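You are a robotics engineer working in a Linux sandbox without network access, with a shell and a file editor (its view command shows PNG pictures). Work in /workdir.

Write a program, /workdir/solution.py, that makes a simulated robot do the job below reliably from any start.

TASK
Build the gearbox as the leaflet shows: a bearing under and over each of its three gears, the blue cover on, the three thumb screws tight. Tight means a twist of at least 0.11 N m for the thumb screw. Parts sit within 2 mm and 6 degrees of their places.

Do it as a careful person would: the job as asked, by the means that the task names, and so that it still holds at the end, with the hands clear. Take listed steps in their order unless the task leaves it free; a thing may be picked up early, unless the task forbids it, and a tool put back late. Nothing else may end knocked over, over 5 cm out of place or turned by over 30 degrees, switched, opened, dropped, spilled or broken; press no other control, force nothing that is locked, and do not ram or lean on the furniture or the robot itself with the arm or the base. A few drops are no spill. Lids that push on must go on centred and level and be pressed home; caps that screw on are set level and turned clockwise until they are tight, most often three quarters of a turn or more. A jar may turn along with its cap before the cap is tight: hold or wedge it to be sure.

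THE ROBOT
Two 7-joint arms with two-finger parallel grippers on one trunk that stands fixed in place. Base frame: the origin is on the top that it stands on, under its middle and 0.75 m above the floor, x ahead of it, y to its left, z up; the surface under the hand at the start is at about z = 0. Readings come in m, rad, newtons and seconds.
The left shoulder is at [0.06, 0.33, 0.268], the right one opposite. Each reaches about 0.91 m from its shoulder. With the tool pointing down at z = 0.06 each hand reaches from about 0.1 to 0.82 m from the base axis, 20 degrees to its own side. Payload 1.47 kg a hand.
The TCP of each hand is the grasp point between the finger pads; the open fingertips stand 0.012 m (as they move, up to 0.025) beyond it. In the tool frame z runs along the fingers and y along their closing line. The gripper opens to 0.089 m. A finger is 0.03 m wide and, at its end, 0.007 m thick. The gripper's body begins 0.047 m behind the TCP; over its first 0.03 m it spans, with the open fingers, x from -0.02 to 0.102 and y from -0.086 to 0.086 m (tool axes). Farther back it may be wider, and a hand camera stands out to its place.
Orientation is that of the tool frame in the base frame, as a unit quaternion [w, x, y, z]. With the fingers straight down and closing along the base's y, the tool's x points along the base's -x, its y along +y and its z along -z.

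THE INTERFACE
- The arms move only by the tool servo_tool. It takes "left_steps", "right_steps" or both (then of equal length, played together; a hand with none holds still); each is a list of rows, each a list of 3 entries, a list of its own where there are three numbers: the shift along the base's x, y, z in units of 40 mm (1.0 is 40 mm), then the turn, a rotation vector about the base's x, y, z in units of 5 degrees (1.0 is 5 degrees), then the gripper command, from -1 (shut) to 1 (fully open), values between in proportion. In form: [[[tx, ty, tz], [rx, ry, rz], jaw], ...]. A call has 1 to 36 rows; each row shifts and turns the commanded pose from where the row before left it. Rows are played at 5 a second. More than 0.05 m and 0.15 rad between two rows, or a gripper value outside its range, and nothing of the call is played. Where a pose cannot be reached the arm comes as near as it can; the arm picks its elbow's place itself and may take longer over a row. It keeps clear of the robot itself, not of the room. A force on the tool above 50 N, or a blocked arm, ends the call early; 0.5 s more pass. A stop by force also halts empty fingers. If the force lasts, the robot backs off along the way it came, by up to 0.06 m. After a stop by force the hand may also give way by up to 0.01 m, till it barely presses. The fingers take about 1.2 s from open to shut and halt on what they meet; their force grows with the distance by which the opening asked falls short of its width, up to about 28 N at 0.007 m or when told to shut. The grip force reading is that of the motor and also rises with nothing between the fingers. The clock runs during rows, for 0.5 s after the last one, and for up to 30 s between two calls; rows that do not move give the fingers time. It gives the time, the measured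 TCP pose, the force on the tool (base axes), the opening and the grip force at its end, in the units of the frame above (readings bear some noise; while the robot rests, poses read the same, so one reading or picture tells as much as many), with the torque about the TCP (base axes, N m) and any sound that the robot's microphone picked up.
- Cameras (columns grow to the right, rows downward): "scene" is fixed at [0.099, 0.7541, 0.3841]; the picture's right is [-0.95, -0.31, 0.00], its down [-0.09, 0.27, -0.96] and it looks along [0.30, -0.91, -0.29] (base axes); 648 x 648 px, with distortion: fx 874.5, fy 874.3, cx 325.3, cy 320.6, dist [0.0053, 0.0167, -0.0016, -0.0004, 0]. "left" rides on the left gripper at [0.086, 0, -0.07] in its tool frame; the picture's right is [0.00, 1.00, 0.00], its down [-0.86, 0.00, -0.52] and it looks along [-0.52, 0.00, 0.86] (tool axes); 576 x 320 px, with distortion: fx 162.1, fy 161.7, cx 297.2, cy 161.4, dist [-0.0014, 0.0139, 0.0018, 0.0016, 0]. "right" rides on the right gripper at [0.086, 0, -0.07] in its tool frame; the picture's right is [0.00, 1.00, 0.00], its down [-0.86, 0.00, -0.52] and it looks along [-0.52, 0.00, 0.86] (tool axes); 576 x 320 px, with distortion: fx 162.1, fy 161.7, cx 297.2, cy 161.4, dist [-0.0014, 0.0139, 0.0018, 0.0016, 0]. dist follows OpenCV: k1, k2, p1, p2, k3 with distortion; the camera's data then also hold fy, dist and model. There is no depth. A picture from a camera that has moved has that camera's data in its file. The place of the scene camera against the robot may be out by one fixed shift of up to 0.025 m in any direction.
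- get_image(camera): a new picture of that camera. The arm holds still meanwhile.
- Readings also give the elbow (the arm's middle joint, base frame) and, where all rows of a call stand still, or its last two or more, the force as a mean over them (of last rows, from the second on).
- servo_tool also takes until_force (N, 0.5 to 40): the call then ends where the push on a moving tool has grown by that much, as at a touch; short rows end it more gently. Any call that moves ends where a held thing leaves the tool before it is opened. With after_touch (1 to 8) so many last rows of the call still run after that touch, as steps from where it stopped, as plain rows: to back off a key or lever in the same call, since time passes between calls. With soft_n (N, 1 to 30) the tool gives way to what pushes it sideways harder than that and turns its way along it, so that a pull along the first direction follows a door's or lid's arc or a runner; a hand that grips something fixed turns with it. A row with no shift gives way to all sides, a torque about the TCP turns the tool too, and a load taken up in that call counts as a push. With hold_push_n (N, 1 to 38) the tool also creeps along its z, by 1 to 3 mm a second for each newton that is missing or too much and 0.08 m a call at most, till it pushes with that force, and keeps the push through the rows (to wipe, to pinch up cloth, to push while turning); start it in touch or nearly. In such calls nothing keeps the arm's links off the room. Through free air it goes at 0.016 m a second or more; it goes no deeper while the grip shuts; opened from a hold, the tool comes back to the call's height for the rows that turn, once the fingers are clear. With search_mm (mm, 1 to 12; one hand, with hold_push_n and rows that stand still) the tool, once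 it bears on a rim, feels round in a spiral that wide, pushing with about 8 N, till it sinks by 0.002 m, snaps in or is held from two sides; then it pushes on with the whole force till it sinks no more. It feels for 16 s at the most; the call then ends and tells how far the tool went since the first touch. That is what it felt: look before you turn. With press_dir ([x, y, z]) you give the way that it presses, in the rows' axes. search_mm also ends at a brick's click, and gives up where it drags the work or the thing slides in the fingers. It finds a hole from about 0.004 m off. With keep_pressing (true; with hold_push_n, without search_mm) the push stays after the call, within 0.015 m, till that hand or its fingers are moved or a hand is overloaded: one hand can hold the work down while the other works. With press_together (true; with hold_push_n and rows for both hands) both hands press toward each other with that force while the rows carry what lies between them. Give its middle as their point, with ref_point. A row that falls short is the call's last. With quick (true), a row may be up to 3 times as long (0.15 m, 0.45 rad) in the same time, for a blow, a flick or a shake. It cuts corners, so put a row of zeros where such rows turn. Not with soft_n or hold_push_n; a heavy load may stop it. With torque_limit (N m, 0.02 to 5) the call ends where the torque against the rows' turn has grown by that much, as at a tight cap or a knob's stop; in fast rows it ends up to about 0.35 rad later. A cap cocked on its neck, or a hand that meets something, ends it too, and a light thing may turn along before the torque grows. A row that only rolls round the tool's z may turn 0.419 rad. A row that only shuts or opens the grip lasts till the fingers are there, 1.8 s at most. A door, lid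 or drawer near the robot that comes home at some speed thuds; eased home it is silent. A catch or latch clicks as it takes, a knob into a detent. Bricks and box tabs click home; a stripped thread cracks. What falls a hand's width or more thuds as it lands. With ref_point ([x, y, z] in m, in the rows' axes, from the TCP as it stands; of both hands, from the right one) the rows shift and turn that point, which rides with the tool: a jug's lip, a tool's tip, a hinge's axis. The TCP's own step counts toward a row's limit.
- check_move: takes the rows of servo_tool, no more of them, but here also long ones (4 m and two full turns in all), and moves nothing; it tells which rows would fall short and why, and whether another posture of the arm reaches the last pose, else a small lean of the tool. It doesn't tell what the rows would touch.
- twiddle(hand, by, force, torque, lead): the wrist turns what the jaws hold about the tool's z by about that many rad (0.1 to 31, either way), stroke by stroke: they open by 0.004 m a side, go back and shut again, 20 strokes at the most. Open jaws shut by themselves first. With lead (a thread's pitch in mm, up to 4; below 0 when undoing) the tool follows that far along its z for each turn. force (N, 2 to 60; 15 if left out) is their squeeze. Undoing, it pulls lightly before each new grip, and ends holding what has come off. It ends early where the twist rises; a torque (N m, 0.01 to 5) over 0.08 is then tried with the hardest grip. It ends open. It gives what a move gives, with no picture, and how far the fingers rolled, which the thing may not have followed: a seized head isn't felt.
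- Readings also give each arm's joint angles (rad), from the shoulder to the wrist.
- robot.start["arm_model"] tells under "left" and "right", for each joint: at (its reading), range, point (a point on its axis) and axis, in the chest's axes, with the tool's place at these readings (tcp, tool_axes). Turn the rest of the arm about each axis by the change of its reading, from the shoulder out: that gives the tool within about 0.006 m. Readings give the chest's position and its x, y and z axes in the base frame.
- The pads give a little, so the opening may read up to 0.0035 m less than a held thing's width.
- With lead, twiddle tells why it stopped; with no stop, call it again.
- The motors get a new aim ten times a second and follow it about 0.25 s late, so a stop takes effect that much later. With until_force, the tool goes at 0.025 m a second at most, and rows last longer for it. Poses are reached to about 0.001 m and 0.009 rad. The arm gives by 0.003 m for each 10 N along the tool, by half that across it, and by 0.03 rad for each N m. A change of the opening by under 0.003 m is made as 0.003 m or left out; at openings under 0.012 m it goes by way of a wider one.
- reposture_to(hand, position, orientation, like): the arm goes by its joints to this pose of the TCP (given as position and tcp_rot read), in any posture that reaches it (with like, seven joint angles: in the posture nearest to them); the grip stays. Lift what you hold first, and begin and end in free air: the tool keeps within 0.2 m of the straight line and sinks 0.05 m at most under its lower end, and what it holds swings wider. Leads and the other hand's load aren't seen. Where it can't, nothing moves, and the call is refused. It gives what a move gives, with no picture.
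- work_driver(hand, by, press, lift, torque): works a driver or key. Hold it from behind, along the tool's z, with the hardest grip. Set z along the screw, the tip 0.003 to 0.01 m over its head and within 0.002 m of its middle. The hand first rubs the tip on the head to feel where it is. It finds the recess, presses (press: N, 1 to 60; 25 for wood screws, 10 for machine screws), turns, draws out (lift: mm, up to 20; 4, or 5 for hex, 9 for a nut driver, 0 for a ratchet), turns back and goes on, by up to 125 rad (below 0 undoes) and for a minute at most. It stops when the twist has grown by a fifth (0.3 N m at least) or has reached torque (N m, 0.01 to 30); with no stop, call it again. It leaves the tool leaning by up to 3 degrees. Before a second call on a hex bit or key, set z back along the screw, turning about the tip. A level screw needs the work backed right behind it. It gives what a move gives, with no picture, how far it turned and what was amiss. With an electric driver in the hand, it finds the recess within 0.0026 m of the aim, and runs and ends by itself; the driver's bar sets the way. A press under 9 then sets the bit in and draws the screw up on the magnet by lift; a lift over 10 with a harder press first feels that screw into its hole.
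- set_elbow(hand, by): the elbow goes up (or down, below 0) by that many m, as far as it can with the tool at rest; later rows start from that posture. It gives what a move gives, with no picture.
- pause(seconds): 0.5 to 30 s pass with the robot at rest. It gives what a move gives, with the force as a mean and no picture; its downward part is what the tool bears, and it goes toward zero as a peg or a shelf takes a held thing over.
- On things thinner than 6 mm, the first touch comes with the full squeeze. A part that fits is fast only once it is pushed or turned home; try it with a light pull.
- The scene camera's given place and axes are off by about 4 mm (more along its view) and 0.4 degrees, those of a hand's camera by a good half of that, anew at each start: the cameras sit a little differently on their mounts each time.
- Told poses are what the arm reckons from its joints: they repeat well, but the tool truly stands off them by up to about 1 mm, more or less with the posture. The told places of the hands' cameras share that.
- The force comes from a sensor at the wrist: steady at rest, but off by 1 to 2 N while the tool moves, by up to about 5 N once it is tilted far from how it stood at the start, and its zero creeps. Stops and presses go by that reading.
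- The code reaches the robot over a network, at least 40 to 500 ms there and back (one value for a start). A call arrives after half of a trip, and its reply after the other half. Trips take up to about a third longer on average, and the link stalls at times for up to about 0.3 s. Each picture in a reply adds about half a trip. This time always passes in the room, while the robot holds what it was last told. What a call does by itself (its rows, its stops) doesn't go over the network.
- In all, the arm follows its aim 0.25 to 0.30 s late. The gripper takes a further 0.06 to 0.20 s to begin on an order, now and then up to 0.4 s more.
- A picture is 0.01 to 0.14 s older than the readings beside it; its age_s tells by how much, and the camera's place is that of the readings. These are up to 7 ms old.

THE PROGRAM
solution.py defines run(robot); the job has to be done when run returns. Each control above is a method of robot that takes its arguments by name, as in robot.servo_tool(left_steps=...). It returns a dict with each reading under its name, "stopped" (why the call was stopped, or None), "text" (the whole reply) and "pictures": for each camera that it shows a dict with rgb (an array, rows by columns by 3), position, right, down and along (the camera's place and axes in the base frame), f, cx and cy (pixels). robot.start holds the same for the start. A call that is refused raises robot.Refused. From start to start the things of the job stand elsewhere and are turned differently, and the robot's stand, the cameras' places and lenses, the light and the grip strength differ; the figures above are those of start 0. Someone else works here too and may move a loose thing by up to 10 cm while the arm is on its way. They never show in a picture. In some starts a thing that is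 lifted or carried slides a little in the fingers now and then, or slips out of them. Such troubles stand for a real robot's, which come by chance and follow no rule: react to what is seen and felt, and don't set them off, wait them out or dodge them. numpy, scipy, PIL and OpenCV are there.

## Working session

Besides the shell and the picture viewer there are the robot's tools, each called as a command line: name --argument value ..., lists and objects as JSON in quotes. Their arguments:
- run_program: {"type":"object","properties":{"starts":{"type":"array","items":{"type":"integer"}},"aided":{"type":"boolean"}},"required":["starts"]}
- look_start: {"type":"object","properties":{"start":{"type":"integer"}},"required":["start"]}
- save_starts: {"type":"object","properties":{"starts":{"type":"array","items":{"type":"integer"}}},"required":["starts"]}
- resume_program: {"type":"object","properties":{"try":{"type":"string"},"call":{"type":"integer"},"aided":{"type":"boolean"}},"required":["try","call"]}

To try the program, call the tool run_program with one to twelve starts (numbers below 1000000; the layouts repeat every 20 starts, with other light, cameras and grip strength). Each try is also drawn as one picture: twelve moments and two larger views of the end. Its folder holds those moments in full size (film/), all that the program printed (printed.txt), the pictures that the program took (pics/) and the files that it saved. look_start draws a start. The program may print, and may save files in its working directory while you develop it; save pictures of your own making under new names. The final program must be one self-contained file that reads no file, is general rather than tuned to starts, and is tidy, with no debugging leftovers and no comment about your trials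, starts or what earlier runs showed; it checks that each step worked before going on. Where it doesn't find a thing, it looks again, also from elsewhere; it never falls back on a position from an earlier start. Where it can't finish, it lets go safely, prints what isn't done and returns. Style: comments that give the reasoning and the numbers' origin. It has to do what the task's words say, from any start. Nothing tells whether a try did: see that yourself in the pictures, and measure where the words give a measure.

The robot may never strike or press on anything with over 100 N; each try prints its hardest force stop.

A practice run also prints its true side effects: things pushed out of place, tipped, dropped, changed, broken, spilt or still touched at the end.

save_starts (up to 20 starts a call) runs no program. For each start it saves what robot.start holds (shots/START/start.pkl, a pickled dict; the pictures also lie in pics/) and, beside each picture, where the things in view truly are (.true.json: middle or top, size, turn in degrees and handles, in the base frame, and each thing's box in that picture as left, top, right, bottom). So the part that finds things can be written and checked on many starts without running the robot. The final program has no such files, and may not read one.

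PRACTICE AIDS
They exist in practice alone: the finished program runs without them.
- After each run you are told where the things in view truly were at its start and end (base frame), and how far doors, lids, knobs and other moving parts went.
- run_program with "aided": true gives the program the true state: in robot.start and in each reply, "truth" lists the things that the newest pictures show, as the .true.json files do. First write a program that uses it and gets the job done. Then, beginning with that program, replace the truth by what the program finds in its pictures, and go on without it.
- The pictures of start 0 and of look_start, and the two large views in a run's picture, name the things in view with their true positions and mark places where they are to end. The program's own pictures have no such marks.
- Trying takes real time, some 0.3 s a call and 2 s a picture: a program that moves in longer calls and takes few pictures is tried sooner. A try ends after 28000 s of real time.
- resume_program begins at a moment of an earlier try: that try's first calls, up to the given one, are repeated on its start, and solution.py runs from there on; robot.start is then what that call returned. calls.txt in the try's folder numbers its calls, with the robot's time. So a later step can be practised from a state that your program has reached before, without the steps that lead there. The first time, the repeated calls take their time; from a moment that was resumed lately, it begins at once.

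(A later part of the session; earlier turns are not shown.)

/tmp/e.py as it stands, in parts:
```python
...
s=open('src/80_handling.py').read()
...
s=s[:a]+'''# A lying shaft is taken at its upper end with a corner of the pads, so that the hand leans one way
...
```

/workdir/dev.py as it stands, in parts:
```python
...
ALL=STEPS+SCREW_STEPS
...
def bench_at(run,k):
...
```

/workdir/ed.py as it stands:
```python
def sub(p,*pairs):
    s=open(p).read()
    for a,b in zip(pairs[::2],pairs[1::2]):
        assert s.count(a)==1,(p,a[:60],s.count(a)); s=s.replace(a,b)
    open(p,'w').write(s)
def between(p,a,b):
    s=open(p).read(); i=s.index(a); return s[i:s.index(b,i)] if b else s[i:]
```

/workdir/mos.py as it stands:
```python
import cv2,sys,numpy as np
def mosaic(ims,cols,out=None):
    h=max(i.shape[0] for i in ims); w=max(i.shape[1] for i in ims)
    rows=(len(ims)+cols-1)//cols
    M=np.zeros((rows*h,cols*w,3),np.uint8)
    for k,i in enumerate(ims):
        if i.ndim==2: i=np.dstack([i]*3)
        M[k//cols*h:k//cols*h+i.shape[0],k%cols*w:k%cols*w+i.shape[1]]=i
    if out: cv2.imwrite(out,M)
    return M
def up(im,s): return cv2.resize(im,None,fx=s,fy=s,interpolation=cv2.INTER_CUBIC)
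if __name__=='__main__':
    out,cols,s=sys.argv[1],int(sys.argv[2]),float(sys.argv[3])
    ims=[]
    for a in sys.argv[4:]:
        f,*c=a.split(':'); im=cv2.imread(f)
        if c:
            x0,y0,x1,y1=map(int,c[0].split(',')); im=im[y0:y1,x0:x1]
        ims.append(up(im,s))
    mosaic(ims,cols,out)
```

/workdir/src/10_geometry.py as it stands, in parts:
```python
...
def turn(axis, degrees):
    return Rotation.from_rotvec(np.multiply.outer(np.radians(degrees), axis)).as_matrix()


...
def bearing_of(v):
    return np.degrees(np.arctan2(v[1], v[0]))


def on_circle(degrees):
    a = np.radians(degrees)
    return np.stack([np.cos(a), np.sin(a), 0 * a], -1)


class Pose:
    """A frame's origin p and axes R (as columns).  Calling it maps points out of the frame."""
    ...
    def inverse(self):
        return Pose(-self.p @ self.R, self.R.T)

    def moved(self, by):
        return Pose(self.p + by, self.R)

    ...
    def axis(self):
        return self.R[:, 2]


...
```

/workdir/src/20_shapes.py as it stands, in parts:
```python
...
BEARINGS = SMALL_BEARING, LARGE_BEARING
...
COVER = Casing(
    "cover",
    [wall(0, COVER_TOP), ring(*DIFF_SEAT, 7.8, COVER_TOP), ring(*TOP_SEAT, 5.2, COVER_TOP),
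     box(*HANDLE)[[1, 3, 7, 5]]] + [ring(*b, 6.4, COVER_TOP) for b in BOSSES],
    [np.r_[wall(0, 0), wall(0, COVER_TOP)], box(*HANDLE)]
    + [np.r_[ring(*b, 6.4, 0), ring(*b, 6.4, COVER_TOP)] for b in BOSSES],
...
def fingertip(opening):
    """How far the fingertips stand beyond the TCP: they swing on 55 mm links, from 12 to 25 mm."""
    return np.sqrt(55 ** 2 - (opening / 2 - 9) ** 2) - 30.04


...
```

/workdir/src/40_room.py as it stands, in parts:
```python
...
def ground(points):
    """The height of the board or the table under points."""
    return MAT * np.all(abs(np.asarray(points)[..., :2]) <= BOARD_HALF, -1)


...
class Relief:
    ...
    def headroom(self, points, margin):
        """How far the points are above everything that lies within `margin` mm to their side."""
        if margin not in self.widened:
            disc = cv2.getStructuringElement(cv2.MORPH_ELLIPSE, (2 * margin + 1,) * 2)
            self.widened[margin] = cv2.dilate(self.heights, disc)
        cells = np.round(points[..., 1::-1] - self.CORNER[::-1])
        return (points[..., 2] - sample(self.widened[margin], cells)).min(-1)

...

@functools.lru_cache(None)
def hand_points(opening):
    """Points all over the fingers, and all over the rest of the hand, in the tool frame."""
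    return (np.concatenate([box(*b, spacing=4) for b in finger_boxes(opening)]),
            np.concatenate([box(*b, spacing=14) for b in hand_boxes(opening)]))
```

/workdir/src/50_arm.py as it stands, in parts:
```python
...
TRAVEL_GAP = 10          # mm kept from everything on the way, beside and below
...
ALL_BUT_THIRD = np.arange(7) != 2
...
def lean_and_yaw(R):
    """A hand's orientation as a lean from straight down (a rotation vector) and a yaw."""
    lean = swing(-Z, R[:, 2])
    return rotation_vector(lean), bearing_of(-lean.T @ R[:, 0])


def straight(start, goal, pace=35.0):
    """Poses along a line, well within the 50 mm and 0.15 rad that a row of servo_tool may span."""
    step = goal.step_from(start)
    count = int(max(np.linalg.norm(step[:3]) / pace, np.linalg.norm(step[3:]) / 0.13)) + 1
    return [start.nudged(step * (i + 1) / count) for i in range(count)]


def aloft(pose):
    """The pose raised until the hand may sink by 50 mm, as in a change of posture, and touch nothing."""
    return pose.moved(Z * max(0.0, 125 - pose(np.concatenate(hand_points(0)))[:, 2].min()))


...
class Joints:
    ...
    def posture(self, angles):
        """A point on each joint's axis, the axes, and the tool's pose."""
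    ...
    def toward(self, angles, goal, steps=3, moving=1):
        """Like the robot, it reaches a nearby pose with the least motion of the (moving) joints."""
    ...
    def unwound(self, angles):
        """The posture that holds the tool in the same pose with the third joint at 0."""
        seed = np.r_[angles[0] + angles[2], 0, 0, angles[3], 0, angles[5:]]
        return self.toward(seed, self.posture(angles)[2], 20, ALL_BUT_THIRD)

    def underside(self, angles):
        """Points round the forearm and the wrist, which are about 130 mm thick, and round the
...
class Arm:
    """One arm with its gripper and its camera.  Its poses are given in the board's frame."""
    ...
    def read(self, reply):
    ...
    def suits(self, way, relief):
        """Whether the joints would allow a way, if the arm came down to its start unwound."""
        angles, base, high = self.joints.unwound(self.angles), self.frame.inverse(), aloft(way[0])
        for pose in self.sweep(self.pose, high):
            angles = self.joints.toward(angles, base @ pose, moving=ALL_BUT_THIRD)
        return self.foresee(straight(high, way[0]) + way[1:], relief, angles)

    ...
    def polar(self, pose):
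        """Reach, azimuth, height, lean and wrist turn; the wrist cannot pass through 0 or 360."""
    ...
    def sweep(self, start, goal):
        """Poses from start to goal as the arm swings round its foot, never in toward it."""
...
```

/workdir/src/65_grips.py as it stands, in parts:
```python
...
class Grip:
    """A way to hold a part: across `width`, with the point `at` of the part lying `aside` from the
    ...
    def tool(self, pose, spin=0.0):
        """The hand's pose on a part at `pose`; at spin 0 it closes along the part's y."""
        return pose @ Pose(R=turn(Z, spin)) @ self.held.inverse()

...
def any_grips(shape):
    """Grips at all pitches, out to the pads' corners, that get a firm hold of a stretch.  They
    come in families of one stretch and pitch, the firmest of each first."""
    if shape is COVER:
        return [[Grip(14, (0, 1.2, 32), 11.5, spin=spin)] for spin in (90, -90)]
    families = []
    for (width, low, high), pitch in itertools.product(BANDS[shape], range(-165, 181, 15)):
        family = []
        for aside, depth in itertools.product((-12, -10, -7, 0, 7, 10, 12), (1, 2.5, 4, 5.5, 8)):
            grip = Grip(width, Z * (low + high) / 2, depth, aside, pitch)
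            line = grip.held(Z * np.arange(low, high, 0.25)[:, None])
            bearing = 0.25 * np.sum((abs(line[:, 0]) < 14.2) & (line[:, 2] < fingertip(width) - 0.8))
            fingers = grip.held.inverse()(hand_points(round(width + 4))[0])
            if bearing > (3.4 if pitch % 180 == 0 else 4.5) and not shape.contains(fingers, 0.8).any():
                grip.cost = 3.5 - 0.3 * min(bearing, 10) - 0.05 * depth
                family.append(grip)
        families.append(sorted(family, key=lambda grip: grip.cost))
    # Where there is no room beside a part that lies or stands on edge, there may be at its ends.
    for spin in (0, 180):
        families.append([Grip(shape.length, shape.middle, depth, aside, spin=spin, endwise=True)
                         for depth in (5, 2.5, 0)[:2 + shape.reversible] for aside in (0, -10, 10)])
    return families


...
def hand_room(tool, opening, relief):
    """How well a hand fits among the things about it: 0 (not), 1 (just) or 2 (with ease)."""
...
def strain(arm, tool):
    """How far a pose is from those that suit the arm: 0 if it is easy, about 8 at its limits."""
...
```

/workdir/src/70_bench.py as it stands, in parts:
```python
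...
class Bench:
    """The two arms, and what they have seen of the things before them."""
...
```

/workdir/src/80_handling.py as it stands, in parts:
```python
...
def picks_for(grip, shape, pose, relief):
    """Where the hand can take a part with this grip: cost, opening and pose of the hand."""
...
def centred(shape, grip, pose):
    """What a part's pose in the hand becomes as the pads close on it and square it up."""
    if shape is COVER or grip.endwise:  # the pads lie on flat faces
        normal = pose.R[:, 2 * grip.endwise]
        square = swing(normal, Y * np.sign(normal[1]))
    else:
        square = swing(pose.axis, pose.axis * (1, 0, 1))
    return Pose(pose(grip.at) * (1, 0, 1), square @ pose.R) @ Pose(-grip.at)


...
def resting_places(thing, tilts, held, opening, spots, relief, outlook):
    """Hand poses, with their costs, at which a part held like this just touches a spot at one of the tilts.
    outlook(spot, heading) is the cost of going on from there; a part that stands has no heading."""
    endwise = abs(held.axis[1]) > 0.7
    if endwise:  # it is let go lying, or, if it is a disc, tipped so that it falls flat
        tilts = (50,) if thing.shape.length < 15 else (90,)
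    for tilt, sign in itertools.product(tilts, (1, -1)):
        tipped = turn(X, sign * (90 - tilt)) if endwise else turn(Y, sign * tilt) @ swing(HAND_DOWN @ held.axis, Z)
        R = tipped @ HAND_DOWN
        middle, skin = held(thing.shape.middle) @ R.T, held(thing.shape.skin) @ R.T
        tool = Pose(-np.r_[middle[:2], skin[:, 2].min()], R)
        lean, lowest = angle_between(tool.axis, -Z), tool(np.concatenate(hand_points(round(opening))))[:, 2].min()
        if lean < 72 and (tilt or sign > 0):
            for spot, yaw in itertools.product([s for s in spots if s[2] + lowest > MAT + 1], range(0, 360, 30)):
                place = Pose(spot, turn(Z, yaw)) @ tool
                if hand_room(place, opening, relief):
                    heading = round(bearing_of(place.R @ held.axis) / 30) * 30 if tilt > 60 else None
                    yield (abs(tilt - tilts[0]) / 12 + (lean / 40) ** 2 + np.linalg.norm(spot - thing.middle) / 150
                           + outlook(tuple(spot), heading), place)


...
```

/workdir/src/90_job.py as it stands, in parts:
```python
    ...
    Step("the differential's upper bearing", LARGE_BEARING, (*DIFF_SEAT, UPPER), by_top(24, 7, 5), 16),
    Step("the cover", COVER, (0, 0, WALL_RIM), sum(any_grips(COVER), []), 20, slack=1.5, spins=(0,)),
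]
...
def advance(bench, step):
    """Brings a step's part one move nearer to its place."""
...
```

View /workdir/runs/037_start314/film.png

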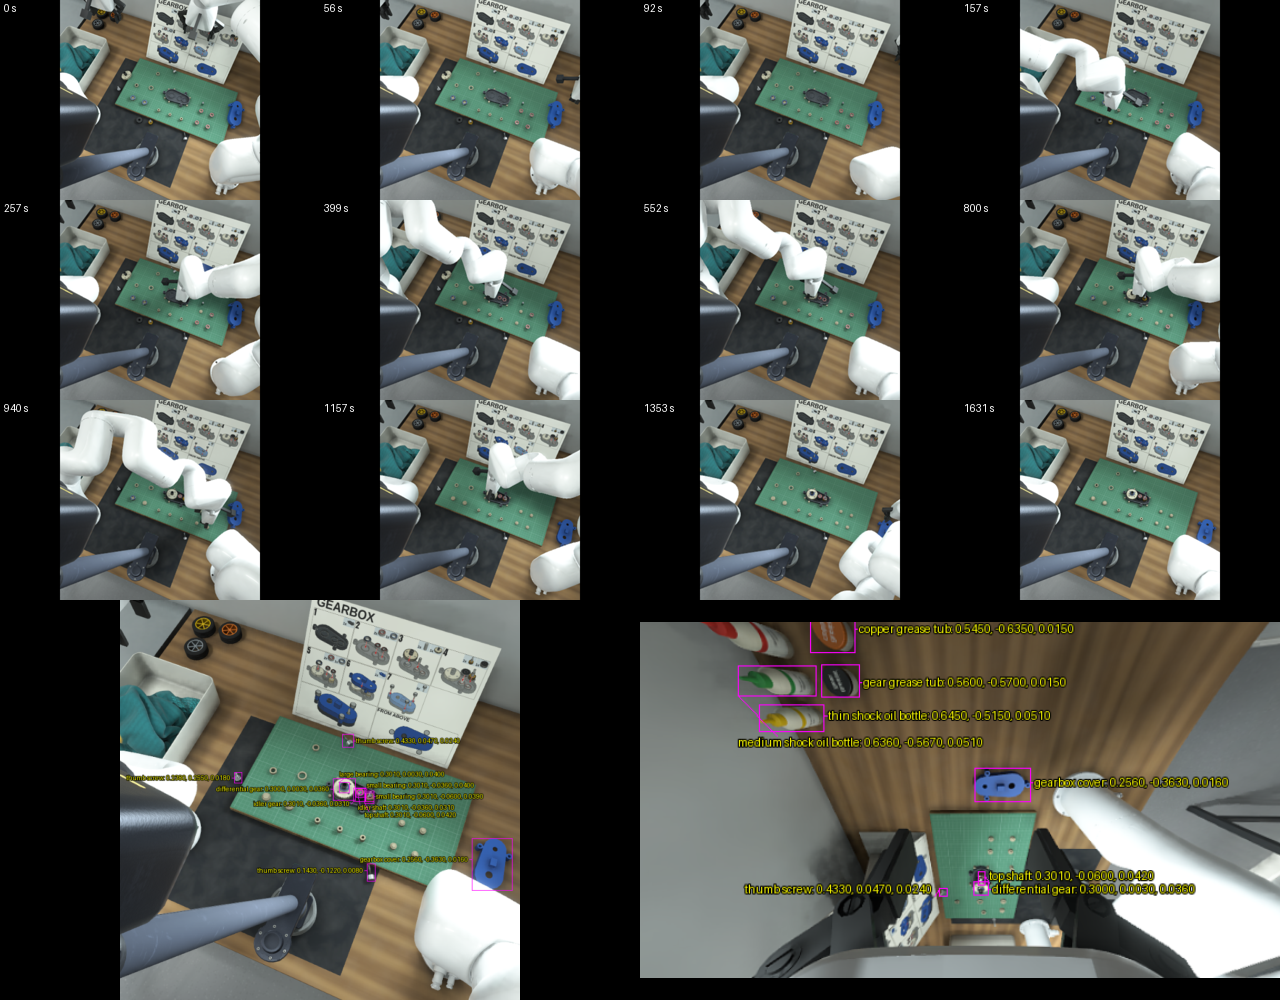

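```bash
cd /workdir && cat dev.py && awk '{print $1,$2,$4}' runs/037_start314/calls.txt | sed -n '850,1060p' | awk '{printf "%s:%s ", $1, substr($3,1,5)}' ; echo; grep -n -i "cover" runs/026_start214/trace.txt | cut -c1-200; cat runs/037_start314/calls.txt | sed -n 1,3p
```

```text
import glob,pickle,json,time
import os
if os.path.exists("/workdir/view/a.png"): os.remove("/workdir/view/a.png")
for _f in sorted(glob.glob('/workdir/src/*.py')): exec(compile(open(_f).read(),_f,'exec'))
from mos import mosaic, up
np.set_printoptions(suppress=True,precision=2,linewidth=200)
def show(ims,cols,out='view/a.png'): mosaic([np.ascontiguousarray(i[...,::-1]) if i.ndim==3 else i for i in ims],cols,out)
def overlay(v,items,centre=None,half=38,s=4,gamma=0.8):
    c=v.project(centre if centre is not None else items[0][1](items[0][0].middle)); c0=np.round(c).astype(int)
    im=up(cv2.getRectSubPix(v.rgb,(2*half+1,2*half+1),(float(c0[0]),float(c0[1]))),s)
    im=(255*(im/255.)**gamma).astype(np.uint8)
    for sh,pose in items:
        _,uv,_n,seen=v.outline(sh,pose.p[None],pose.R[None]); seen&=sample(v.free,uv)>0.99
        for q in uv[seen]:
            x,y=((q-c0+half+0.5)*s-0.5); cv2.circle(im,(int(round(x)),int(round(y))),1,(255,0,255),-1)
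    return im
def oldviews(run,board=(350,-75,0)):
    out=[]
    for l in pickle.load(open(f'runs/{run}/log.pkl','rb')):
        if l['cam']=='scene': continue
        v=View(l['pic'],Pose(board).inverse()@told_camera(l['pic'])); v.free[185:]=0; v.register(False); v.tag=l['tag']; out.append(v)
    return out
def truth(s):
    T={}
    for c in ['scene','left','right']:
        for t in json.load(open(f'shots/{s%20}/pics/000_{c}.true.json'))['things']: T[(t['name'],tuple(t['centre']))]=t
    return list(T.values())
def board_of(s):
    c=[t for t in truth(s) if t['name']=='lower gearbox half'][0]['centre']; return np.array([c[0],c[1]-0.006,0])*1e3
def logged(run,tag=None,calls=None):
    out=[]; D=pickle.load(open(f'runs/{run}/log.pkl','rb'))['views']
    F=sorted([f for f in glob.glob(f"runs/{run}/pics/*.png") if '/000_' not in f],key=lambda f:int(os.path.basename(f).split('_')[0]))[-len(D):]
    assert len(F)==len(D),(len(F),len(D))
    for d,f in zip(D,F):
        if tag and d['tag']!=tag: continue
        if calls is not None and d['call'] not in calls: continue
        v=View(dict(rgb=cv2.imread(f)[...,::-1].copy(),f=d['focal'][0],fy=d['focal'][1],cx=d['centre'][0],cy=d['centre'][1],dist=d['lens']),Pose(d['p'],d['R']))
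        v.free=(cv2.imdecode(np.frombuffer(d['free'],np.uint8),0)/255).astype(np.float32)
        v.registered,v.call,v.side,v.opening,v.tag=d['reg'],d['call'],d['side'],d['opening'],d['tag']; v.before=Pose(d['p0'],d['R0']); v.mount=Pose(d['mp'],d['mR'])
        out.append(v)
    return out
def trace(*a): print(*[round(float(x),2) if isinstance(x,(float,np.floating)) else '%s/%.0f'%(np.degrees(x[0][:2]).round(),x[1]) if isinstance(x,tuple) and len(x)==2 and isinstance(x[0],np.ndarray) else x for x in a])
class FakeRobot:
    def __init__(s,start): s.start=pickle.load(open(f'/workdir/shots/{start%20}/start.pkl','rb'))
    def check_move(s,**k): return dict(text='')
_SH={s.name:s for s in KIT+[LOWER_HALF]}
ALL=STEPS+SCREW_STEPS
def _U(t): return t and Thing(_SH[t[0]],Pose(*t[1]),t[2])
def bench_at(run,k):
    c=[n for n in pickle.load(open('/workdir/runs/%s/log.pkl'%run,'rb'))['notes'] if n['k']==k][-1]
    b=Bench(FakeRobot(int(run.split('start')[1]))); b.housing=_U(c['housing']); b.loose=[_U(t) for t in c['loose']]; b.done=[ALL[i] for i in c.get('done',range(len(c.get('built',[]))))]
    for a,d in zip(b.arms,c['arms']):
        a.frame,a.mount,a.error,a.asked,a.load=Pose(*d['frame']),Pose(*d['mount']),d['error'],d['asked'],_U(d['load']); a.read(d['reply']); a.height_error=d.get('height_error',0.0)
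        if a.side==c['busy']: b.busy=a
    b.park=lambda arm:None
    for a in b.arms:
        a.angles=a.joints.unwound(a.angles)
        if a is not b.busy:
            for p in a.sweep(a.pose,a.parking()): a.angles=a.joints.toward(a.angles,a.frame.inverse()@p)
            a.told=a.frame.inverse()@a.parking(); a.error=np.zeros(6)
    return b
850:servo 851:get_i 852:servo 853:repos 854:check 855:servo 856:check 857:servo 858:get_i 859:check 860:servo 861:get_i 862:check 863:servo 864:get_i 865:check 866:servo 867:get_i 868:check 869:servo 870:get_i 871:servo 872:repos 873:check 874:servo 875:check 876:servo 877:get_i 878:check 879:servo 880:get_i 881:check 882:servo 883:get_i 884:check 885:servo 886:get_i 887:servo 888:repos 889:check 890:servo 891:repos 892:check 893:servo 894:check 895:servo 896:get_i 897:check 898:servo 899:get_i 900:check 901:servo 902:get_i 903:check 904:servo 905:get_i 906:check 907:servo 908:get_i 909:check 910:servo 911:get_i 912:servo 913:check 914:servo 915:check 916:servo 917:check 918:servo 919:get_i 920:check 921:servo 922:get_i 923:check 924:servo 925:get_i 926:servo 927:repos 928:check 929:servo 930:repos 931:check 932:servo 933:check 934:servo 935:get_i 936:check 937:servo 938:get_i 939:check 940:servo 941:get_i 942:check 943:servo 944:get_i 945:check 946:servo 947:get_i 948:check 949:servo 950:get_i 951:servo 952:check 953:servo 954:repos 955:check 956:servo 957:check 958:servo 959:get_i 960:check 961:servo 962:get_i 963:check 964:servo 965:get_i 966:servo 967:repos 968:check 969:servo 970:repos 971:check 972:servo 973:check 974:servo 975:get_i 976:check 977:servo 978:get_i 979:check 980:servo 981:get_i 982:check 983:servo 984:get_i 985:check 986:servo 987:get_i 988:check 989:servo 990:get_i 991:servo 992:check 993:servo 994:check 995:servo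 996:check 997:servo 998:get_i 999:check 1000:servo 1001:get_i 1002:check 1003:servo 1004:get_i 1005:servo 1006:repos 1007:check 1008:servo 1009:repos 1010:check 1011:servo 1012:check 1013:servo 1014:get_i 1015:check 1016:servo 1017:get_i 1018:check 1019:servo 1020:get_i 1021:check 1022:servo 1023:get_i 1024:check 1025:servo 1026:get_i 1027:check 1028:servo 1029:get_i 1030:servo 1031:check 1032:servo 1033:repos 1034:check 1035:servo 1036:check 1037:servo 1038:get_i 1039:check 1040:servo 1041:get_i 1042:check 1043:servo 1044:get_i 1045:servo 1046:repos 1047:check 1048:servo 1049:repos 1050:check 1051:servo 1052:check 1053:servo 1054:get_i 1055:check 1056:servo 1057:get_i 1058:check 1059:servo 1060:get_i 
7:      cover [  20.39 -276.38   28.7 ] [ 0.   -0.33  0.94] 0.69 
137:#688 t962 examined cover [  19.95 -276.61   28.72] [ 0.03 -0.44  0.9 ] -0.1 False moved 0.49 [682, 685, 688]
139:      cover [ -74.17 -303.29   17.5 ] [0. 0. 1.] 0.73
140:#737 t1020 examined cover [ -74.95 -303.82   17.5 ] [-0.  0.  1.] 0.85 True moved 0.93 [731, 734, 737]
141:#737 t1020 found the cover [ -74.95 -303.82   17.5 ] [-0.  0.  1.] 0.85
142:#750 t1038 plan cover left 14.8 0 pick [0. 0.]/167 place [0. 0.]/90 24.0 14 [ 0.    0.   13.42]
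143:#752 t1041 take cover [ 0.14 -0.12  0.  ] 0.77 0.85 True
145:#759 t1055 load cover 14.0 [0.44 0.75] [0.06 4.21 0.27] True
149:#780 t1086 seated cover [ 0.25 -0.38  0.43] 0.79
1 7.8 s servo_tool
2 8.9 s servo_tool
3 14.7 s servo_tool
```

```bash
cd /workdir && cat > /tmp/c1.py <<'EOF'
import os; os.chdir('/workdir')
import sys; sys.path.insert(0,'/workdir')
exec(open('dev.py').read())
b=bench_at('026_start214',10)
print([ (a.side, a.frame.p, a.foot) for a in b.arms], b.busy.side)
print(b.arms[0].joints.range)
cover=[t for t in b.loose if t.shape is COVER][0]
cover.pose=Pose((-44,-338,0),turn(Z,91))@Pose((0,-6,0))
relief=b.relief(cover)
for fam in any_grips(COVER):
    g=fam[0]; tool=g.tool(cover.pose)
    for a in b.arms:
        print(a.side, lean_and_yaw(tool.R)[1].round(), 'strain', strain(a,tool).round(1), 'room', hand_room(tool,24,relief), 'suits', a.suits([tool],relief), 'wrist', a.polar(tool)[6].round())
EOF
python3 /tmp/c1.py; grep -l "plan cover" runs/*/trace.txt | wc -l; grep -h "plan cover" runs/*/trace.txt | cut -d' ' -f3-16 | awk '{print $3,int($4)}' | sort | uniq -c; grep -c "plan cover" runs/*start14/trace.txt runs/*start114/trace.txt
```

```text
[('right', array([-299.87,   25.6 ,   -0.  ]), array([  60., -330.,    0.])), ('left', array([-300.24,   23.01,   -0.  ]), array([ 60., 330.,   0.]))] right
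[[-3.05  3.05]
 [-2.02  2.06]
 [-3.05  3.05]
 [-0.05  3.16]
 [-3.05  3.05]
 [-1.66  3.11]
 [-3.05  3.05]]
right -179.0 strain 6.4 room 2 suits False wrist 190.0
left -179.0 strain 59.5 room 2 suits False wrist 255.0
right 1.0 strain 13.8 room 2 suits False wrist 10.0
left 1.0 strain 59.8 room 2 suits False wrist 75.0
52
      1 left 14
      3 left 2
     38 right 0
     13 right 1
      1 right 6
runs/021_start14/trace.txt:1grep: runs/*start114/trace.txt: No such file or directory
```

```bash
cd /workdir && cat >> /tmp/c1.py <<'EOF'
a=b.arms[0]; tool=any_grips(COVER)[0][0].tool(cover.pose)
if abs(lean_and_yaw(tool.R)[1])<90: tool=any_grips(COVER)[1][0].tool(cover.pose)
angles, base, high = a.joints.unwound(a.angles), a.frame.inverse(), aloft(tool)
print('start',angles)
for pose in a.sweep(a.pose, high): angles = a.joints.toward(angles, base @ pose, moving=ALL_BUT_THIRD)
print('high',angles, a.joints.posture(angles)[2].p, (base@high).p)
for pose in straight(high,tool):
    angles=a.joints.toward(angles, base@pose); P=a.joints.posture(angles)
    print(angles, P[0][3], P[0][5], P[2].p, relief.headroom(a.frame(a.joints.underside(angles)), TRAVEL_GAP))
print(a.joints.points, a.joints.axes, a.joints.at)
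EOF
python3 /tmp/c1.py | tail -32
```

```text
[('right', array([-299.87,   25.6 ,   -0.  ]), array([  60., -330.,    0.])), ('left', array([-300.24,   23.01,   -0.  ]), array([ 60., 330.,   0.]))] right
[[-3.05  3.05]
 [-2.02  2.06]
 [-3.05  3.05]
 [-0.05  3.16]
 [-3.05  3.05]
 [-1.66  3.11]
 [-3.05  3.05]]
right -179.0 strain 6.4 room 2 suits False wrist 190.0
left -179.0 strain 59.5 room 2 suits False wrist 255.0
right 1.0 strain 13.8 room 2 suits False wrist 10.0
left 1.0 strain 59.8 room 2 suits False wrist 75.0
start [ 0.91  0.03  0.    2.43  0.    0.68 -1.87]
high [-0.16 -0.98  0.    3.    0.    1.12 -0.18] [ 261.33 -363.04  149.22] [ 261.33 -363.04  149.22]
[-0.16 -0.91 -0.    3.08  0.    0.97 -0.18] [-136.26 -297.86  489.58] [ 186.38 -350.69  361.39] [ 261.33 -363.04  114.62] 204.4204485830757
[-0.16 -0.79 -0.    3.14  0.    0.79 -0.18] [-107.81 -302.51  512.41] [ 186.38 -350.69  326.79] [ 261.33 -363.04   80.02] 169.82210972004054
[-0.16 -0.59 -0.    3.17  0.    0.56 -0.18] [ -58.91 -310.52  540.27] [ 186.38 -350.69  292.19] [ 261.33 -363.04   45.42] 135.223768108892
[[  60.  -330.   268. ]
 [  60.  -330.   268. ]
 [  21.3 -358.2  557.1]
 [  61.  -325.   565.7]
 [ 329.6 -101.7  529.4]
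 [ 329.6 -101.7  529.4]
 [ 388.2  -53.2  432.5]] [[ 0.    0.    1.  ]
 [-0.59  0.81  0.  ]
 [-0.13 -0.1   0.99]
 [-0.64  0.77 -0.01]
 [ 0.73  0.6  -0.32]
 [-0.64  0.77  0.  ]
 [ 0.    0.   -1.  ]] [ 0.63 -0.16  0.07  2.06  0.01  1.24 -2.45]
```

```bash
cd /workdir && cp -r src /tmp/src_037 && cat > /tmp/e3.py <<'EOF'
import sys
sys.path.insert(0, '/workdir')
from ed import sub
G, S, V, RM, A, F, GR, B, H, J = ['/workdir/src/%s.py' % n for n in
    '10_geometry 20_shapes 30_vision 40_room 50_arm 60_finding 65_grips 70_bench 80_handling 90_job'.split()]
sub(GR, """@functools.lru_cache(None)
def any_grips(shape):""", '''def by_handle(spin, pitch=0):
    """A grip on the sides or ends of the cover's handle that keeps the fingers 2 mm off the cover."""
    depth, aside = (9.5, -7 * np.sign(pitch)) if pitch else (11.5, 0)
    return Grip(14 if spin % 180 else 17.5, (0, 1.2, 32), depth, aside, pitch, spin)


@functools.lru_cache(None)
def any_grips(shape):''',
"""        return [[Grip(14, (0, 1.2, 32), 11.5, spin=spin)] for spin in (90, -90)]
""", """        return [[by_handle(spin, pitch)] for spin in (90, -90, 0, 180) for pitch in (0, -20, 20, -35, 35)]
""")
sub(J, "sum(any_grips(COVER), []), 20,", "[by_handle(90), by_handle(-90)], 20,")
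sub(H, "        normal = pose.R[:, 2 * grip.endwise]\n", "        normal = pose.R[:, abs(pose.R[1]).argmax()]\n")
sub(H, """                if hand_room(place, opening, relief):
""", """                if hand_room(place, opening, relief) and relief.headroom(place(carried), TRAVEL_GAP) > -0.5:
""", """    endwise = abs(held.axis[1]) > 0.7
""", """    endwise, carried = abs(held.axis[1]) > 0.7, held(thing.shape.skin)
""", "held(thing.shape.middle) @ R.T, held(thing.shape.skin) @ R.T", "held(thing.shape.middle) @ R.T, carried @ R.T")
EOF
python3 /tmp/e3.py && cat > /tmp/c2.py <<'EOF'
import os; os.chdir('/workdir')
import sys; sys.path.insert(0,'/workdir')
exec(open('dev.py').read())
for (g,) in any_grips(COVER):
    tool=g.tool(Pose()); f=tool(hand_points(round(g.width))[0])
    # share of the handle's face under the pad
    face=np.array([(x,y,z) for x,y in ([(7,y) for y in np.arange(-7.5,10,.5)] if g.width==14 else [(x,10) for x in np.arange(-7,7,.5)]) for z in np.arange(17.5,32,.5)])
    q=g.held(face); cover=np.mean((abs(q[:,0])<15)&(q[:,2]<fingertip(g.width)))
    print(g.width, lean_and_yaw(tool.R)[1].round(), np.degrees(lean_and_yaw(tool.R)[0]).round(), 'lowest',f[:,2].min().round(1),'face',cover.round(2), abs(q[:,1]).mean().round(2))
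EOF
python3 /tmp/c2.py
```

```text
14 90.0 [0. 0. 0.] lowest 20.5 face 0.76 7.0
14 90.0 [-20.   0.   0.] lowest 15.5 face 0.67 7.0
14 90.0 [20. -0.  0.] lowest 15.5 face 0.69 7.0
14 90.0 [-35.   0.   0.] lowest 11.6 face 0.75 7.0
14 90.0 [35. -0.  0.] lowest 11.6 face 0.76 7.0
14 -90.0 [0. 0. 0.] lowest 20.5 face 0.76 7.0
14 -90.0 [20.  0.  0.] lowest 15.5 face 0.69 7.0
14 -90.0 [-20.  -0.   0.] lowest 15.5 face 0.67 7.0
14 -90.0 [35.  0.  0.] lowest 11.6 face 0.76 7.0
14 -90.0 [-35.  -0.   0.] lowest 11.6 face 0.75 7.0
17.5 0.0 [0. 0. 0.] lowest 20.5 face 0.76 8.8
17.5 0.0 [ 0. 20.  0.] lowest 15.5 face 0.67 8.8
17.5 0.0 [  0. -20.   0.] lowest 15.5 face 0.69 8.8
17.5 0.0 [ 0. 35.  0.] lowest 11.6 face 0.76 8.8
17.5 0.0 [  0. -35.   0.] lowest 11.6 face 0.78 8.8
17.5 180.0 [0. 0. 0.] lowest 20.5 face 0.76 8.8
17.5 180.0 [ -0. -20.   0.] lowest 15.5 face 0.69 8.8
17.5 180.0 [ 0. 20.  0.] lowest 15.5 face 0.67 8.8
17.5 180.0 [ -0. -35.   0.] lowest 11.6 face 0.78 8.8
17.5 180.0 [ 0. 35.  0.] lowest 11.6 face 0.76 8.8
```

```bash
cd /workdir && sed -i 's/(9.5, -7 \* np.sign(pitch))/(9.5, 7 * np.sign(pitch))/' src/65_grips.py && python3 /tmp/c2.py | head -5 && cat > cover_test.py <<'EOF'
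"""Offline: every loose part moved by up to 100 mm from its start; is there a plan to go on?"""
import os, sys; os.chdir('/workdir'); sys.path.insert(0,'/workdir')
exec(open('dev.py').read())
trace=lambda *a: None
RUNS={}
for r in sorted(glob.glob('runs/02[4-6]_*')+glob.glob('runs/030_*')): RUNS[int(r.split('start')[1])%20]=r[5:]
class Went(Exception): pass
def take(bench, thing, plan): raise Went(plan)
Arm.stage=lambda *a: True
def _reach(arm, goal, relief, opening):
    if arm.suits([goal], relief): raise Went('drag')
    return False
Arm.reach=_reach
Bench.examine=lambda *a: True
only=sys.argv[1]; seed=int(sys.argv[2]); N=int(sys.argv[3])
rng=np.random.default_rng(seed); stats={}
for it in range(N):
    lay=int(rng.choice(list(RUNS)))
    k=int(rng.choice([i for i,s in enumerate(ALL) if only=='all' or only in s.shape.name]))
    b=bench_at(RUNS[lay],k); b0=bench_at(RUNS[lay],0); step=ALL[k]
    olds=[t for t in b0.loose if t.shape is step.shape]; now=[t for t in b.loose if t.shape is step.shape]
    if not olds or not now: continue
    thing=now[0]; old=min(olds,key=lambda t:np.linalg.norm(t.middle-thing.middle))
    b.loose=[t for t in b.loose if t.shape is not step.shape or t is thing]
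    relief=b.relief(thing)
    for _ in range(200):
        m=old.middle+on_circle(rng.uniform(0,360))*rng.uniform(50,100)
        tilt=min(step.shape.rests,key=lambda r:abs(r-old.tilt))
        R=turn(Z,rng.uniform(0,360))@turn(Y,tilt)
        pose=Pose(m,R)@Pose(-step.shape.middle); skin=pose(step.shape.skin)
        pose=pose.moved(Z*(ground(m)-skin[:,2].min())); skin=pose(step.shape.skin)
        base=b.arms[0].frame.inverse()(skin)
        far=(np.linalg.norm(base[:,None]*(1,1,0)-b.arms[0].columns,axis=2)-(70,70,70)).min()
        if relief.headroom(skin,3)>-0.5 and np.ptp(ground(skin))==0 and far>0 and base[:,0].mean()>100: break
    else: continue
    thing.pose=pose; b.find=lambda shape: thing
    t0=time.time()
    try: advance(b,step); res='none'
    except Went as w:
        p=w.args[0]
        res='drag' if p=='drag' else 'direct' if any(p.grip in f for f in step.families) and np.linalg.norm((p.place@p.grip.held).p[:2]-step.place.p[:2])<5 else 'other' if np.linalg.norm(p.pose(step.shape.middle)-thing.middle)>5 else 'via'
    except Setback as s: res='FAIL'
    stats.setdefault(step.shape.name,[]).append(res)
    if res in ('FAIL','drag','none','other') or only!='all' and res!='direct':
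        print(res,'layout',lay,step.what,'base',b.arms[0].frame.inverse()(thing.middle).round(),'tilt',round(thing.tilt),'yaw',round(bearing_of(R[:,0])), '%.0fs'%(time.time()-t0), *([p.arm.side, np.degrees(lean_and_yaw(p.pick.R)[0]).round(), (p.place@p.grip.held)(step.shape.middle).round()] if res=='via' else []), flush=True)
import collections
for n,v in stats.items(): print(n,dict(collections.Counter(v)))
EOF
(OMP_NUM_THREADS=1 timeout 550 python3 cover_test.py cover 1 250 > /tmp/ct1.txt 2>&1 &) ; OMP_NUM_THREADS=1 timeout 550 python3 cover_test.py all 2 250 > /tmp/ct2.txt 2>&1; cat /tmp/ct1.txt /tmp/ct2.txt
```

```text
14 90.0 [0. 0. 0.] lowest 20.5 face 0.76 7.0
14 90.0 [-20.   0.   0.] lowest 20.3 face 0.56 7.0
14 90.0 [20. -0.  0.] lowest 20.3 face 0.55 7.0
14 90.0 [-35.   0.   0.] lowest 19.6 face 0.54 7.0
14 90.0 [35. -0.  0.] lowest 19.6 face 0.53 7.0
cover {'direct': 250}
FAIL layout 1 the differential's lower bearing base [188. 299.   4.] tilt 0 yaw 152 6s
FAIL layout 1 the differential's lower bearing base [191. 297.   4.] tilt 0 yaw -4 5s
FAIL layout 14 the idler's upper bearing base [ 141. -262.    4.] tilt 0 yaw -136 5s
FAIL layout 5 the differential's upper bearing base [247. 352.   3.] tilt 0 yaw -119 6s
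FAIL layout 15 the idler's upper bearing base [ 118. -223.    4.] tilt 0 yaw -6 6s
FAIL layout 3 the top shaft's upper bearing base [ 169. -262.    4.] tilt 0 yaw 67 5s
FAIL layout 11 the top shaft's upper bearing base [ 133. -240.    4.] tilt 0 yaw 158 5s
idler shaft {'direct': 14, 'via': 3}
small bearing {'direct': 64, 'via': 4, 'FAIL': 4}
large bearing {'FAIL': 3, 'direct': 41, 'via': 1}
cover {'direct': 17}
idler gear {'via': 3, 'direct': 16}
thumb screw {'direct': 30, 'via': 20}
differential gear {'direct': 13, 'via': 2}
top shaft {'direct': 15}
```

```bash
cd /workdir && cat > /tmp/c3.py <<'EOF'
import os; os.chdir('/workdir')
import sys; sys.path.insert(0,'/workdir')
src=open('cover_test.py').read().split("only=sys.argv")[0]
exec(src)
def attempt(lay,k,base,yaw,verbose=False):
    b=bench_at(RUNS[lay],k); step=ALL[k]
    thing=[t for t in b.loose if t.shape is step.shape][0]
    b.loose=[t for t in b.loose if t.shape is not step.shape or t is thing]
    m=b.arms[0].frame((*base,0))
    thing.pose=Pose(m*(1,1,0)+Z*ground(m),turn(Z,yaw))@Pose(-step.shape.middle*(1,1,0))
    b.find=lambda s: thing
    relief=b.relief(thing)
    if verbose:
        for arm in b.arms:
            o=[]
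            for fam in step.families+any_grips(step.shape):
                for g in fam:
                    ps=list(picks_for(g,step.shape,thing.pose,relief))
                    o+=[(c+strain(arm,t),t,g) for c,op,t in ps]
                    if ps: break
            o.sort(key=lambda x:x[0])
            print('  ',arm.side,len(o),[(round(c,1),np.degrees(lean_and_yaw(t.R)[0])[:2].round().tolist(),round(lean_and_yaw(t.R)[1]),arm.suits([t],relief)) for c,t,g in o[:4]])
    try: advance(b,step)
    except Went as w:
        p=w.args[0]
        if p=='drag': return p
        return p.arm.side,p.grip.width,np.degrees(lean_and_yaw(p.pick.R)[0]).round(),(p.place@p.grip.held)(step.shape.middle).round(), round(bearing_of((p.place@p.grip.held).R[:,0]))
    except Setback as s: return 'FAIL'
if __name__=='__main__':
    for base in ((256,-363),(240,-350),(225,-380),(250,-400),(225,-340)):
        for yaw in (91,0,45,135): print(base,yaw,attempt(14,10,base,yaw))
    for lay,k,base in ((1,2,(188,299)),(14,7,(141,-262)),(5,9,(247,352)),(15,7,(118,-223)),(3,8,(169,-262))):
        print(lay,k,base,attempt(lay,k,base,0,True))
EOF
python3 /tmp/c3.py
```

```text
(256, -363) 91 ('right', 14, array([-0., 20.,  0.]), array([  60., -220.,   34.]), 120)
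(256, -363) 0 ('right', 17.5, array([ 0., 20.,  0.]), array([  60., -220.,   34.]), 30)
(256, -363) 45 ('right', 14, array([14., 14.,  0.]), array([  60., -220.,   34.]), 60)
(256, -363) 135 ('right', 17.5, array([14., 14.,  0.]), array([  60., -220.,   34.]), 150)
(240, -350) 91 ('right', 14, array([-0., 20.,  0.]), array([  40., -220.,   34.]), 120)
(240, -350) 0 ('right', 17.5, array([ 0., 20.,  0.]), array([  40., -220.,   34.]), 30)
(240, -350) 45 ('right', 14, array([14., 14.,  0.]), array([  40., -220.,   34.]), 90)
(240, -350) 135 ('right', 17.5, array([14., 14.,  0.]), array([  40., -220.,   34.]), 150)
(225, -380) 91 ('right', 14, array([-0., 20.,  0.]), array([  20., -220.,   34.]), 120)
(225, -380) 0 ('right', 17.5, array([ 0., 20.,  0.]), array([  20., -220.,   34.]), 0)
(225, -380) 45 ('right', 14, array([14., 14.,  0.]), array([  20., -220.,   34.]), 90)
(225, -380) 135 ('right', 17.5, array([14., 14.,  0.]), array([  20., -220.,   34.]), 150)
(250, -400) 91 ('right', 14, array([-0., 20.,  0.]), array([  40., -220.,   34.]), 120)
(250, -400) 0 ('right', 17.5, array([ 0., 20.,  0.]), array([  40., -220.,   34.]), 30)
(250, -400) 45 ('right', 14, array([14., 14.,  0.]), array([  40., -220.,   34.]), 90)
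(250, -400) 135 ('right', 17.5, array([14., 14.,  0.]), array([  40., -220.,   34.]), 180)
(225, -340) 91 ('left', 14, array([0., 0., 0.]), array([ 0.,  6., 46.]), 0)
(225, -340) 0 ('left', 14, array([0., 0., 0.]), array([ 0.,  6., 46.]), 0)
(225, -340) 45 ('left', 14, array([0., 0., 0.]), array([ 0.,  6., 46.]), 0)
(225, -340) 135 ('left', 14, array([0., 0., 0.]), array([ 0.,  6., 46.]), 0)
   right 9 [(np.float64(102.8), [0.0, 0.0], 180, True), (np.float64(132.0), [0.0, 0.0], 45, True), (np.float64(136.2), [0.0, 0.0], 30, True), (np.float64(156.8), [0.0, 0.0], -45, True)]
   left 9 [(np.float64(74.7), [0.0, 0.0], 180, False), (np.float64(94.2), [0.0, 0.0], 45, False), (np.float64(96.6), [0.0, 0.0], 30, False), (np.float64(113.4), [0.0, 0.0], -45, False)]
1 2 (188, 299) FAIL
   right 9 [(np.float64(112.7), [0.0, 0.0], -45, False), (np.float64(116.9), [0.0, 0.0], -30, False), (np.float64(121.8), [0.0, 0.0], 180, False), (np.float64(123.7), [0.0, 0.0], 0, False)]
   left 9 [(np.float64(179.5), [0.0, 0.0], -45, True), (np.float64(186.4), [0.0, 0.0], -30, True), (np.float64(188.6), [0.0, 0.0], 0, True), (np.float64(188.6), [0.0, 0.0], 180, True)]
14 7 (141, -262) FAIL
   right 7 [(np.float64(10.6), [0.0, 0.0], -90, False), (np.float64(16.8), [0.0, 0.0], 90, False), (np.float64(59.4), [0.0, 0.0], -105, False), (np.float64(59.6), [0.0, 0.0], -90, False)]
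   left 7 [(np.float64(8.6), [0.0, 0.0], -105, False), (np.float64(9.2), [0.0, 0.0], -90, False), (np.float64(9.8), [0.0, 0.0], -75, False), (np.float64(10.1), [0.0, 0.0], -120, False)]
5 9 (247, 352) FAIL
   right 48 [(np.float64(73.9), [0.0, 0.0], -120, False), (np.float64(74.4), [0.0, 0.0], -105, False), (np.float64(74.6), [0.0, 0.0], -135, False), (np.float64(78.5), [0.0, 0.0], -90, False)]
   left 48 [(np.float64(97.0), [0.0, 0.0], -135, True), (np.float64(97.3), [0.0, 0.0], -120, True), (np.float64(100.6), [0.0, 0.0], -105, True), (np.float64(103.0), [0.0, 0.0], -150, True)]
15 7 (118, -223) FAIL
   right 48 [(np.float64(71.6), [0.0, 0.0], -150, False), (np.float64(71.7), [0.0, 0.0], -135, False), (np.float64(71.8), [0.0, 0.0], -165, False), (np.float64(73.8), [0.0, 0.0], -120, False)]
   left 48 [(np.float64(87.8), [0.0, 0.0], -150, True), (np.float64(88.5), [0.0, 0.0], -135, True), (np.float64(88.5), [0.0, 0.0], -165, True), (np.float64(93.1), [0.0, 0.0], -120, True)]
3 8 (169, -262) FAIL
```

```bash
cd /workdir && cat > /tmp/e4.py <<'EOF'
import sys
sys.path.insert(0, '/workdir')
from ed import sub
G, S, V, RM, A, F, GR, B, H, J = ['/workdir/src/%s.py' % n for n in
    '10_geometry 20_shapes 30_vision 40_room 50_arm 60_finding 65_grips 70_bench 80_handling 90_job'.split()]
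sub(GR, """        family = []
        for aside""", """        # A pitched hand wants a longer hold, but a bearing that lies flat offers only half its height.
        family, enough = [], 3.4 if pitch % 180 == 0 or shape in BEARINGS else 4.5
        for aside""",
"""            bearing = 0.25 * np.sum(""", """            hold = 0.25 * np.sum(""",
"""            if bearing > (3.4 if pitch % 180 == 0 else 4.5) and not""", """            if hold > enough and not""",
"0.3 * min(bearing, 10)", "0.3 * min(hold, 10)")
EOF
python3 /tmp/e4.py && python3 - <<'EOF'
src=open('/tmp/c3.py').read().split("if __name__")[0]
exec(src)
for lay,k,base in ((1,2,(188,299)),(14,7,(141,-262)),(5,9,(247,352)),(15,7,(118,-223)),(3,8,(169,-262))):
    print(lay,k,base,attempt(lay,k,base,0,True))
EOF
cat exp/drop2.py; grep -h "examined .* bearing.*False" runs/02[4-6]*/trace.txt runs/030*/trace.txt | head; grep -h "examined.*False" runs/02[4-6]*/trace.txt runs/030*/trace.txt | awk '{print $4,$5}' | sed 's/\[.*//' | sort | uniq -c
```

```text
   right 27 [(np.float64(3.4), [8.0, 29.0], 165, True), (np.float64(3.7), [0.0, 15.0], 180, True), (np.float64(4.6), [4.0, 14.0], 165, True), (np.float64(5.7), [15.0, 26.0], 150, True)]
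   left 27 [(np.float64(1.1), [8.0, 29.0], 165, True), (np.float64(5.3), [15.0, 26.0], 150, True), (np.float64(8.1), [0.0, 15.0], 180, False), (np.float64(9.9), [4.0, 14.0], 165, False)]
1 2 (188, 299) ('left', 24, array([ 8., 29.,  0.]), array([-40., 100.,  20.]), 150)
   right 23 [(np.float64(13.8), [-8.0, 29.0], -165, True), (np.float64(28.5), [8.0, 29.0], -15, False), (np.float64(73.6), [-7.0, 13.0], -150, False), (np.float64(73.9), [-4.0, 14.0], -165, False)]
   left 23 [(np.float64(11.3), [-8.0, 29.0], -165, True), (np.float64(20.3), [-7.0, 13.0], -150, True), (np.float64(20.4), [8.0, 29.0], -15, True), (np.float64(23.2), [-4.0, 14.0], -165, True)]
14 7 (141, -262) ('left', 19, array([-8., 29.,  0.]), array([  20., -100.,   20.]), -150)
   right 18 [(np.float64(0.8), [30.0, -0.0], -90, True), (np.float64(3.3), [45.0, -0.0], -90, True), (np.float64(3.5), [15.0, -0.0], -90, True), (np.float64(3.6), [14.0, 4.0], -75, True)]
   left 18 [(np.float64(5.4), [45.0, -0.0], -90, True), (np.float64(5.5), [30.0, -0.0], 90, False), (np.float64(5.7), [30.0, -0.0], -90, False), (np.float64(6.3), [29.0, 8.0], 105, True)]
5 9 (247, 352) ('right', 24, array([30., -0.,  0.]), array([ 40., 220.,  20.]), -120)
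   right 142 [(np.float64(1.8), [-26.0, 15.0], -120, True), (np.float64(2.2), [-29.0, 8.0], -105, True), (np.float64(3.8), [-30.0, 0.0], -90, True), (np.float64(5.7), [-29.0, -8.0], -75, True)]
   left 142 [(np.float64(1.8), [-26.0, 15.0], -120, True), (np.float64(3.4), [-11.0, 11.0], -135, True), (np.float64(3.7), [-13.0, 8.0], -120, True), (np.float64(4.3), [0.0, 30.0], 0, True)]
15 7 (118, -223) ('left', 19, array([-26.,  15.,   0.]), array([ 80., -60.,  20.]), -120)
   right 142 [(np.float64(2.0), [-26.0, 15.0], -120, True), (np.float64(3.3), [-29.0, 8.0], -105, True), (np.float64(3.5), [-8.0, 29.0], -165, True), (np.float64(3.7), [8.0, 29.0], 165, True)]
   left 142 [(np.float64(0.9), [-7.0, 13.0], -150, True), (np.float64(1.1), [-11.0, 11.0], -135, True), (np.float64(1.6), [-4.0, 14.0], -165, True), (np.float64(1.7), [-26.0, 15.0], -120, True)]
3 8 (169, -262) ('right', 19, array([-26.,  15.,   0.]), array([   0., -220.,   20.]), -150)
import zlib as _z
_rng = np.random.default_rng(_z.crc32(_os.getcwd().encode()))
TO_DROP = [IDLER_SHAFT, TOP_SHAFT, COVER, DIFF_GEAR]
_play, _take = Arm.play, take
_armed = [False]
def take(b, thing, plan):
    _take(b, thing, plan); _armed[0] = thing.shape in TO_DROP
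    if _armed[0]: TO_DROP.remove(thing.shape)
def play(arm, poses, opening=None, **kw):
    if _armed[0] and arm.load and not kw and len(poses) > 4:
        _armed[0] = False
        i = _rng.integers(1, min(len(poses), 7))
        rows = arm.rows(poses[:i + 2], 0)
        for r in rows[i - 1:]: r[2] = float(np.clip(2 * (arm.gripped + 6) / FULLY_OPEN - 1, -1, 1))
        arm.read(arm.robot.servo_tool(**{arm.side + "_steps": rows}))
        trace('INJECT', arm.load.shape.name, poses[i].p, i, len(poses))
        return _play(arm, [arm.pose] * 5, 0)
    return _play(arm, poses, opening, **kw)
Arm.play = play
TIGHTEN = set()
SCREW_STEPS.clear(); del ALL_STEPS[11:]
      1 cover 
      2 idler gear
      5 thumb screw
```

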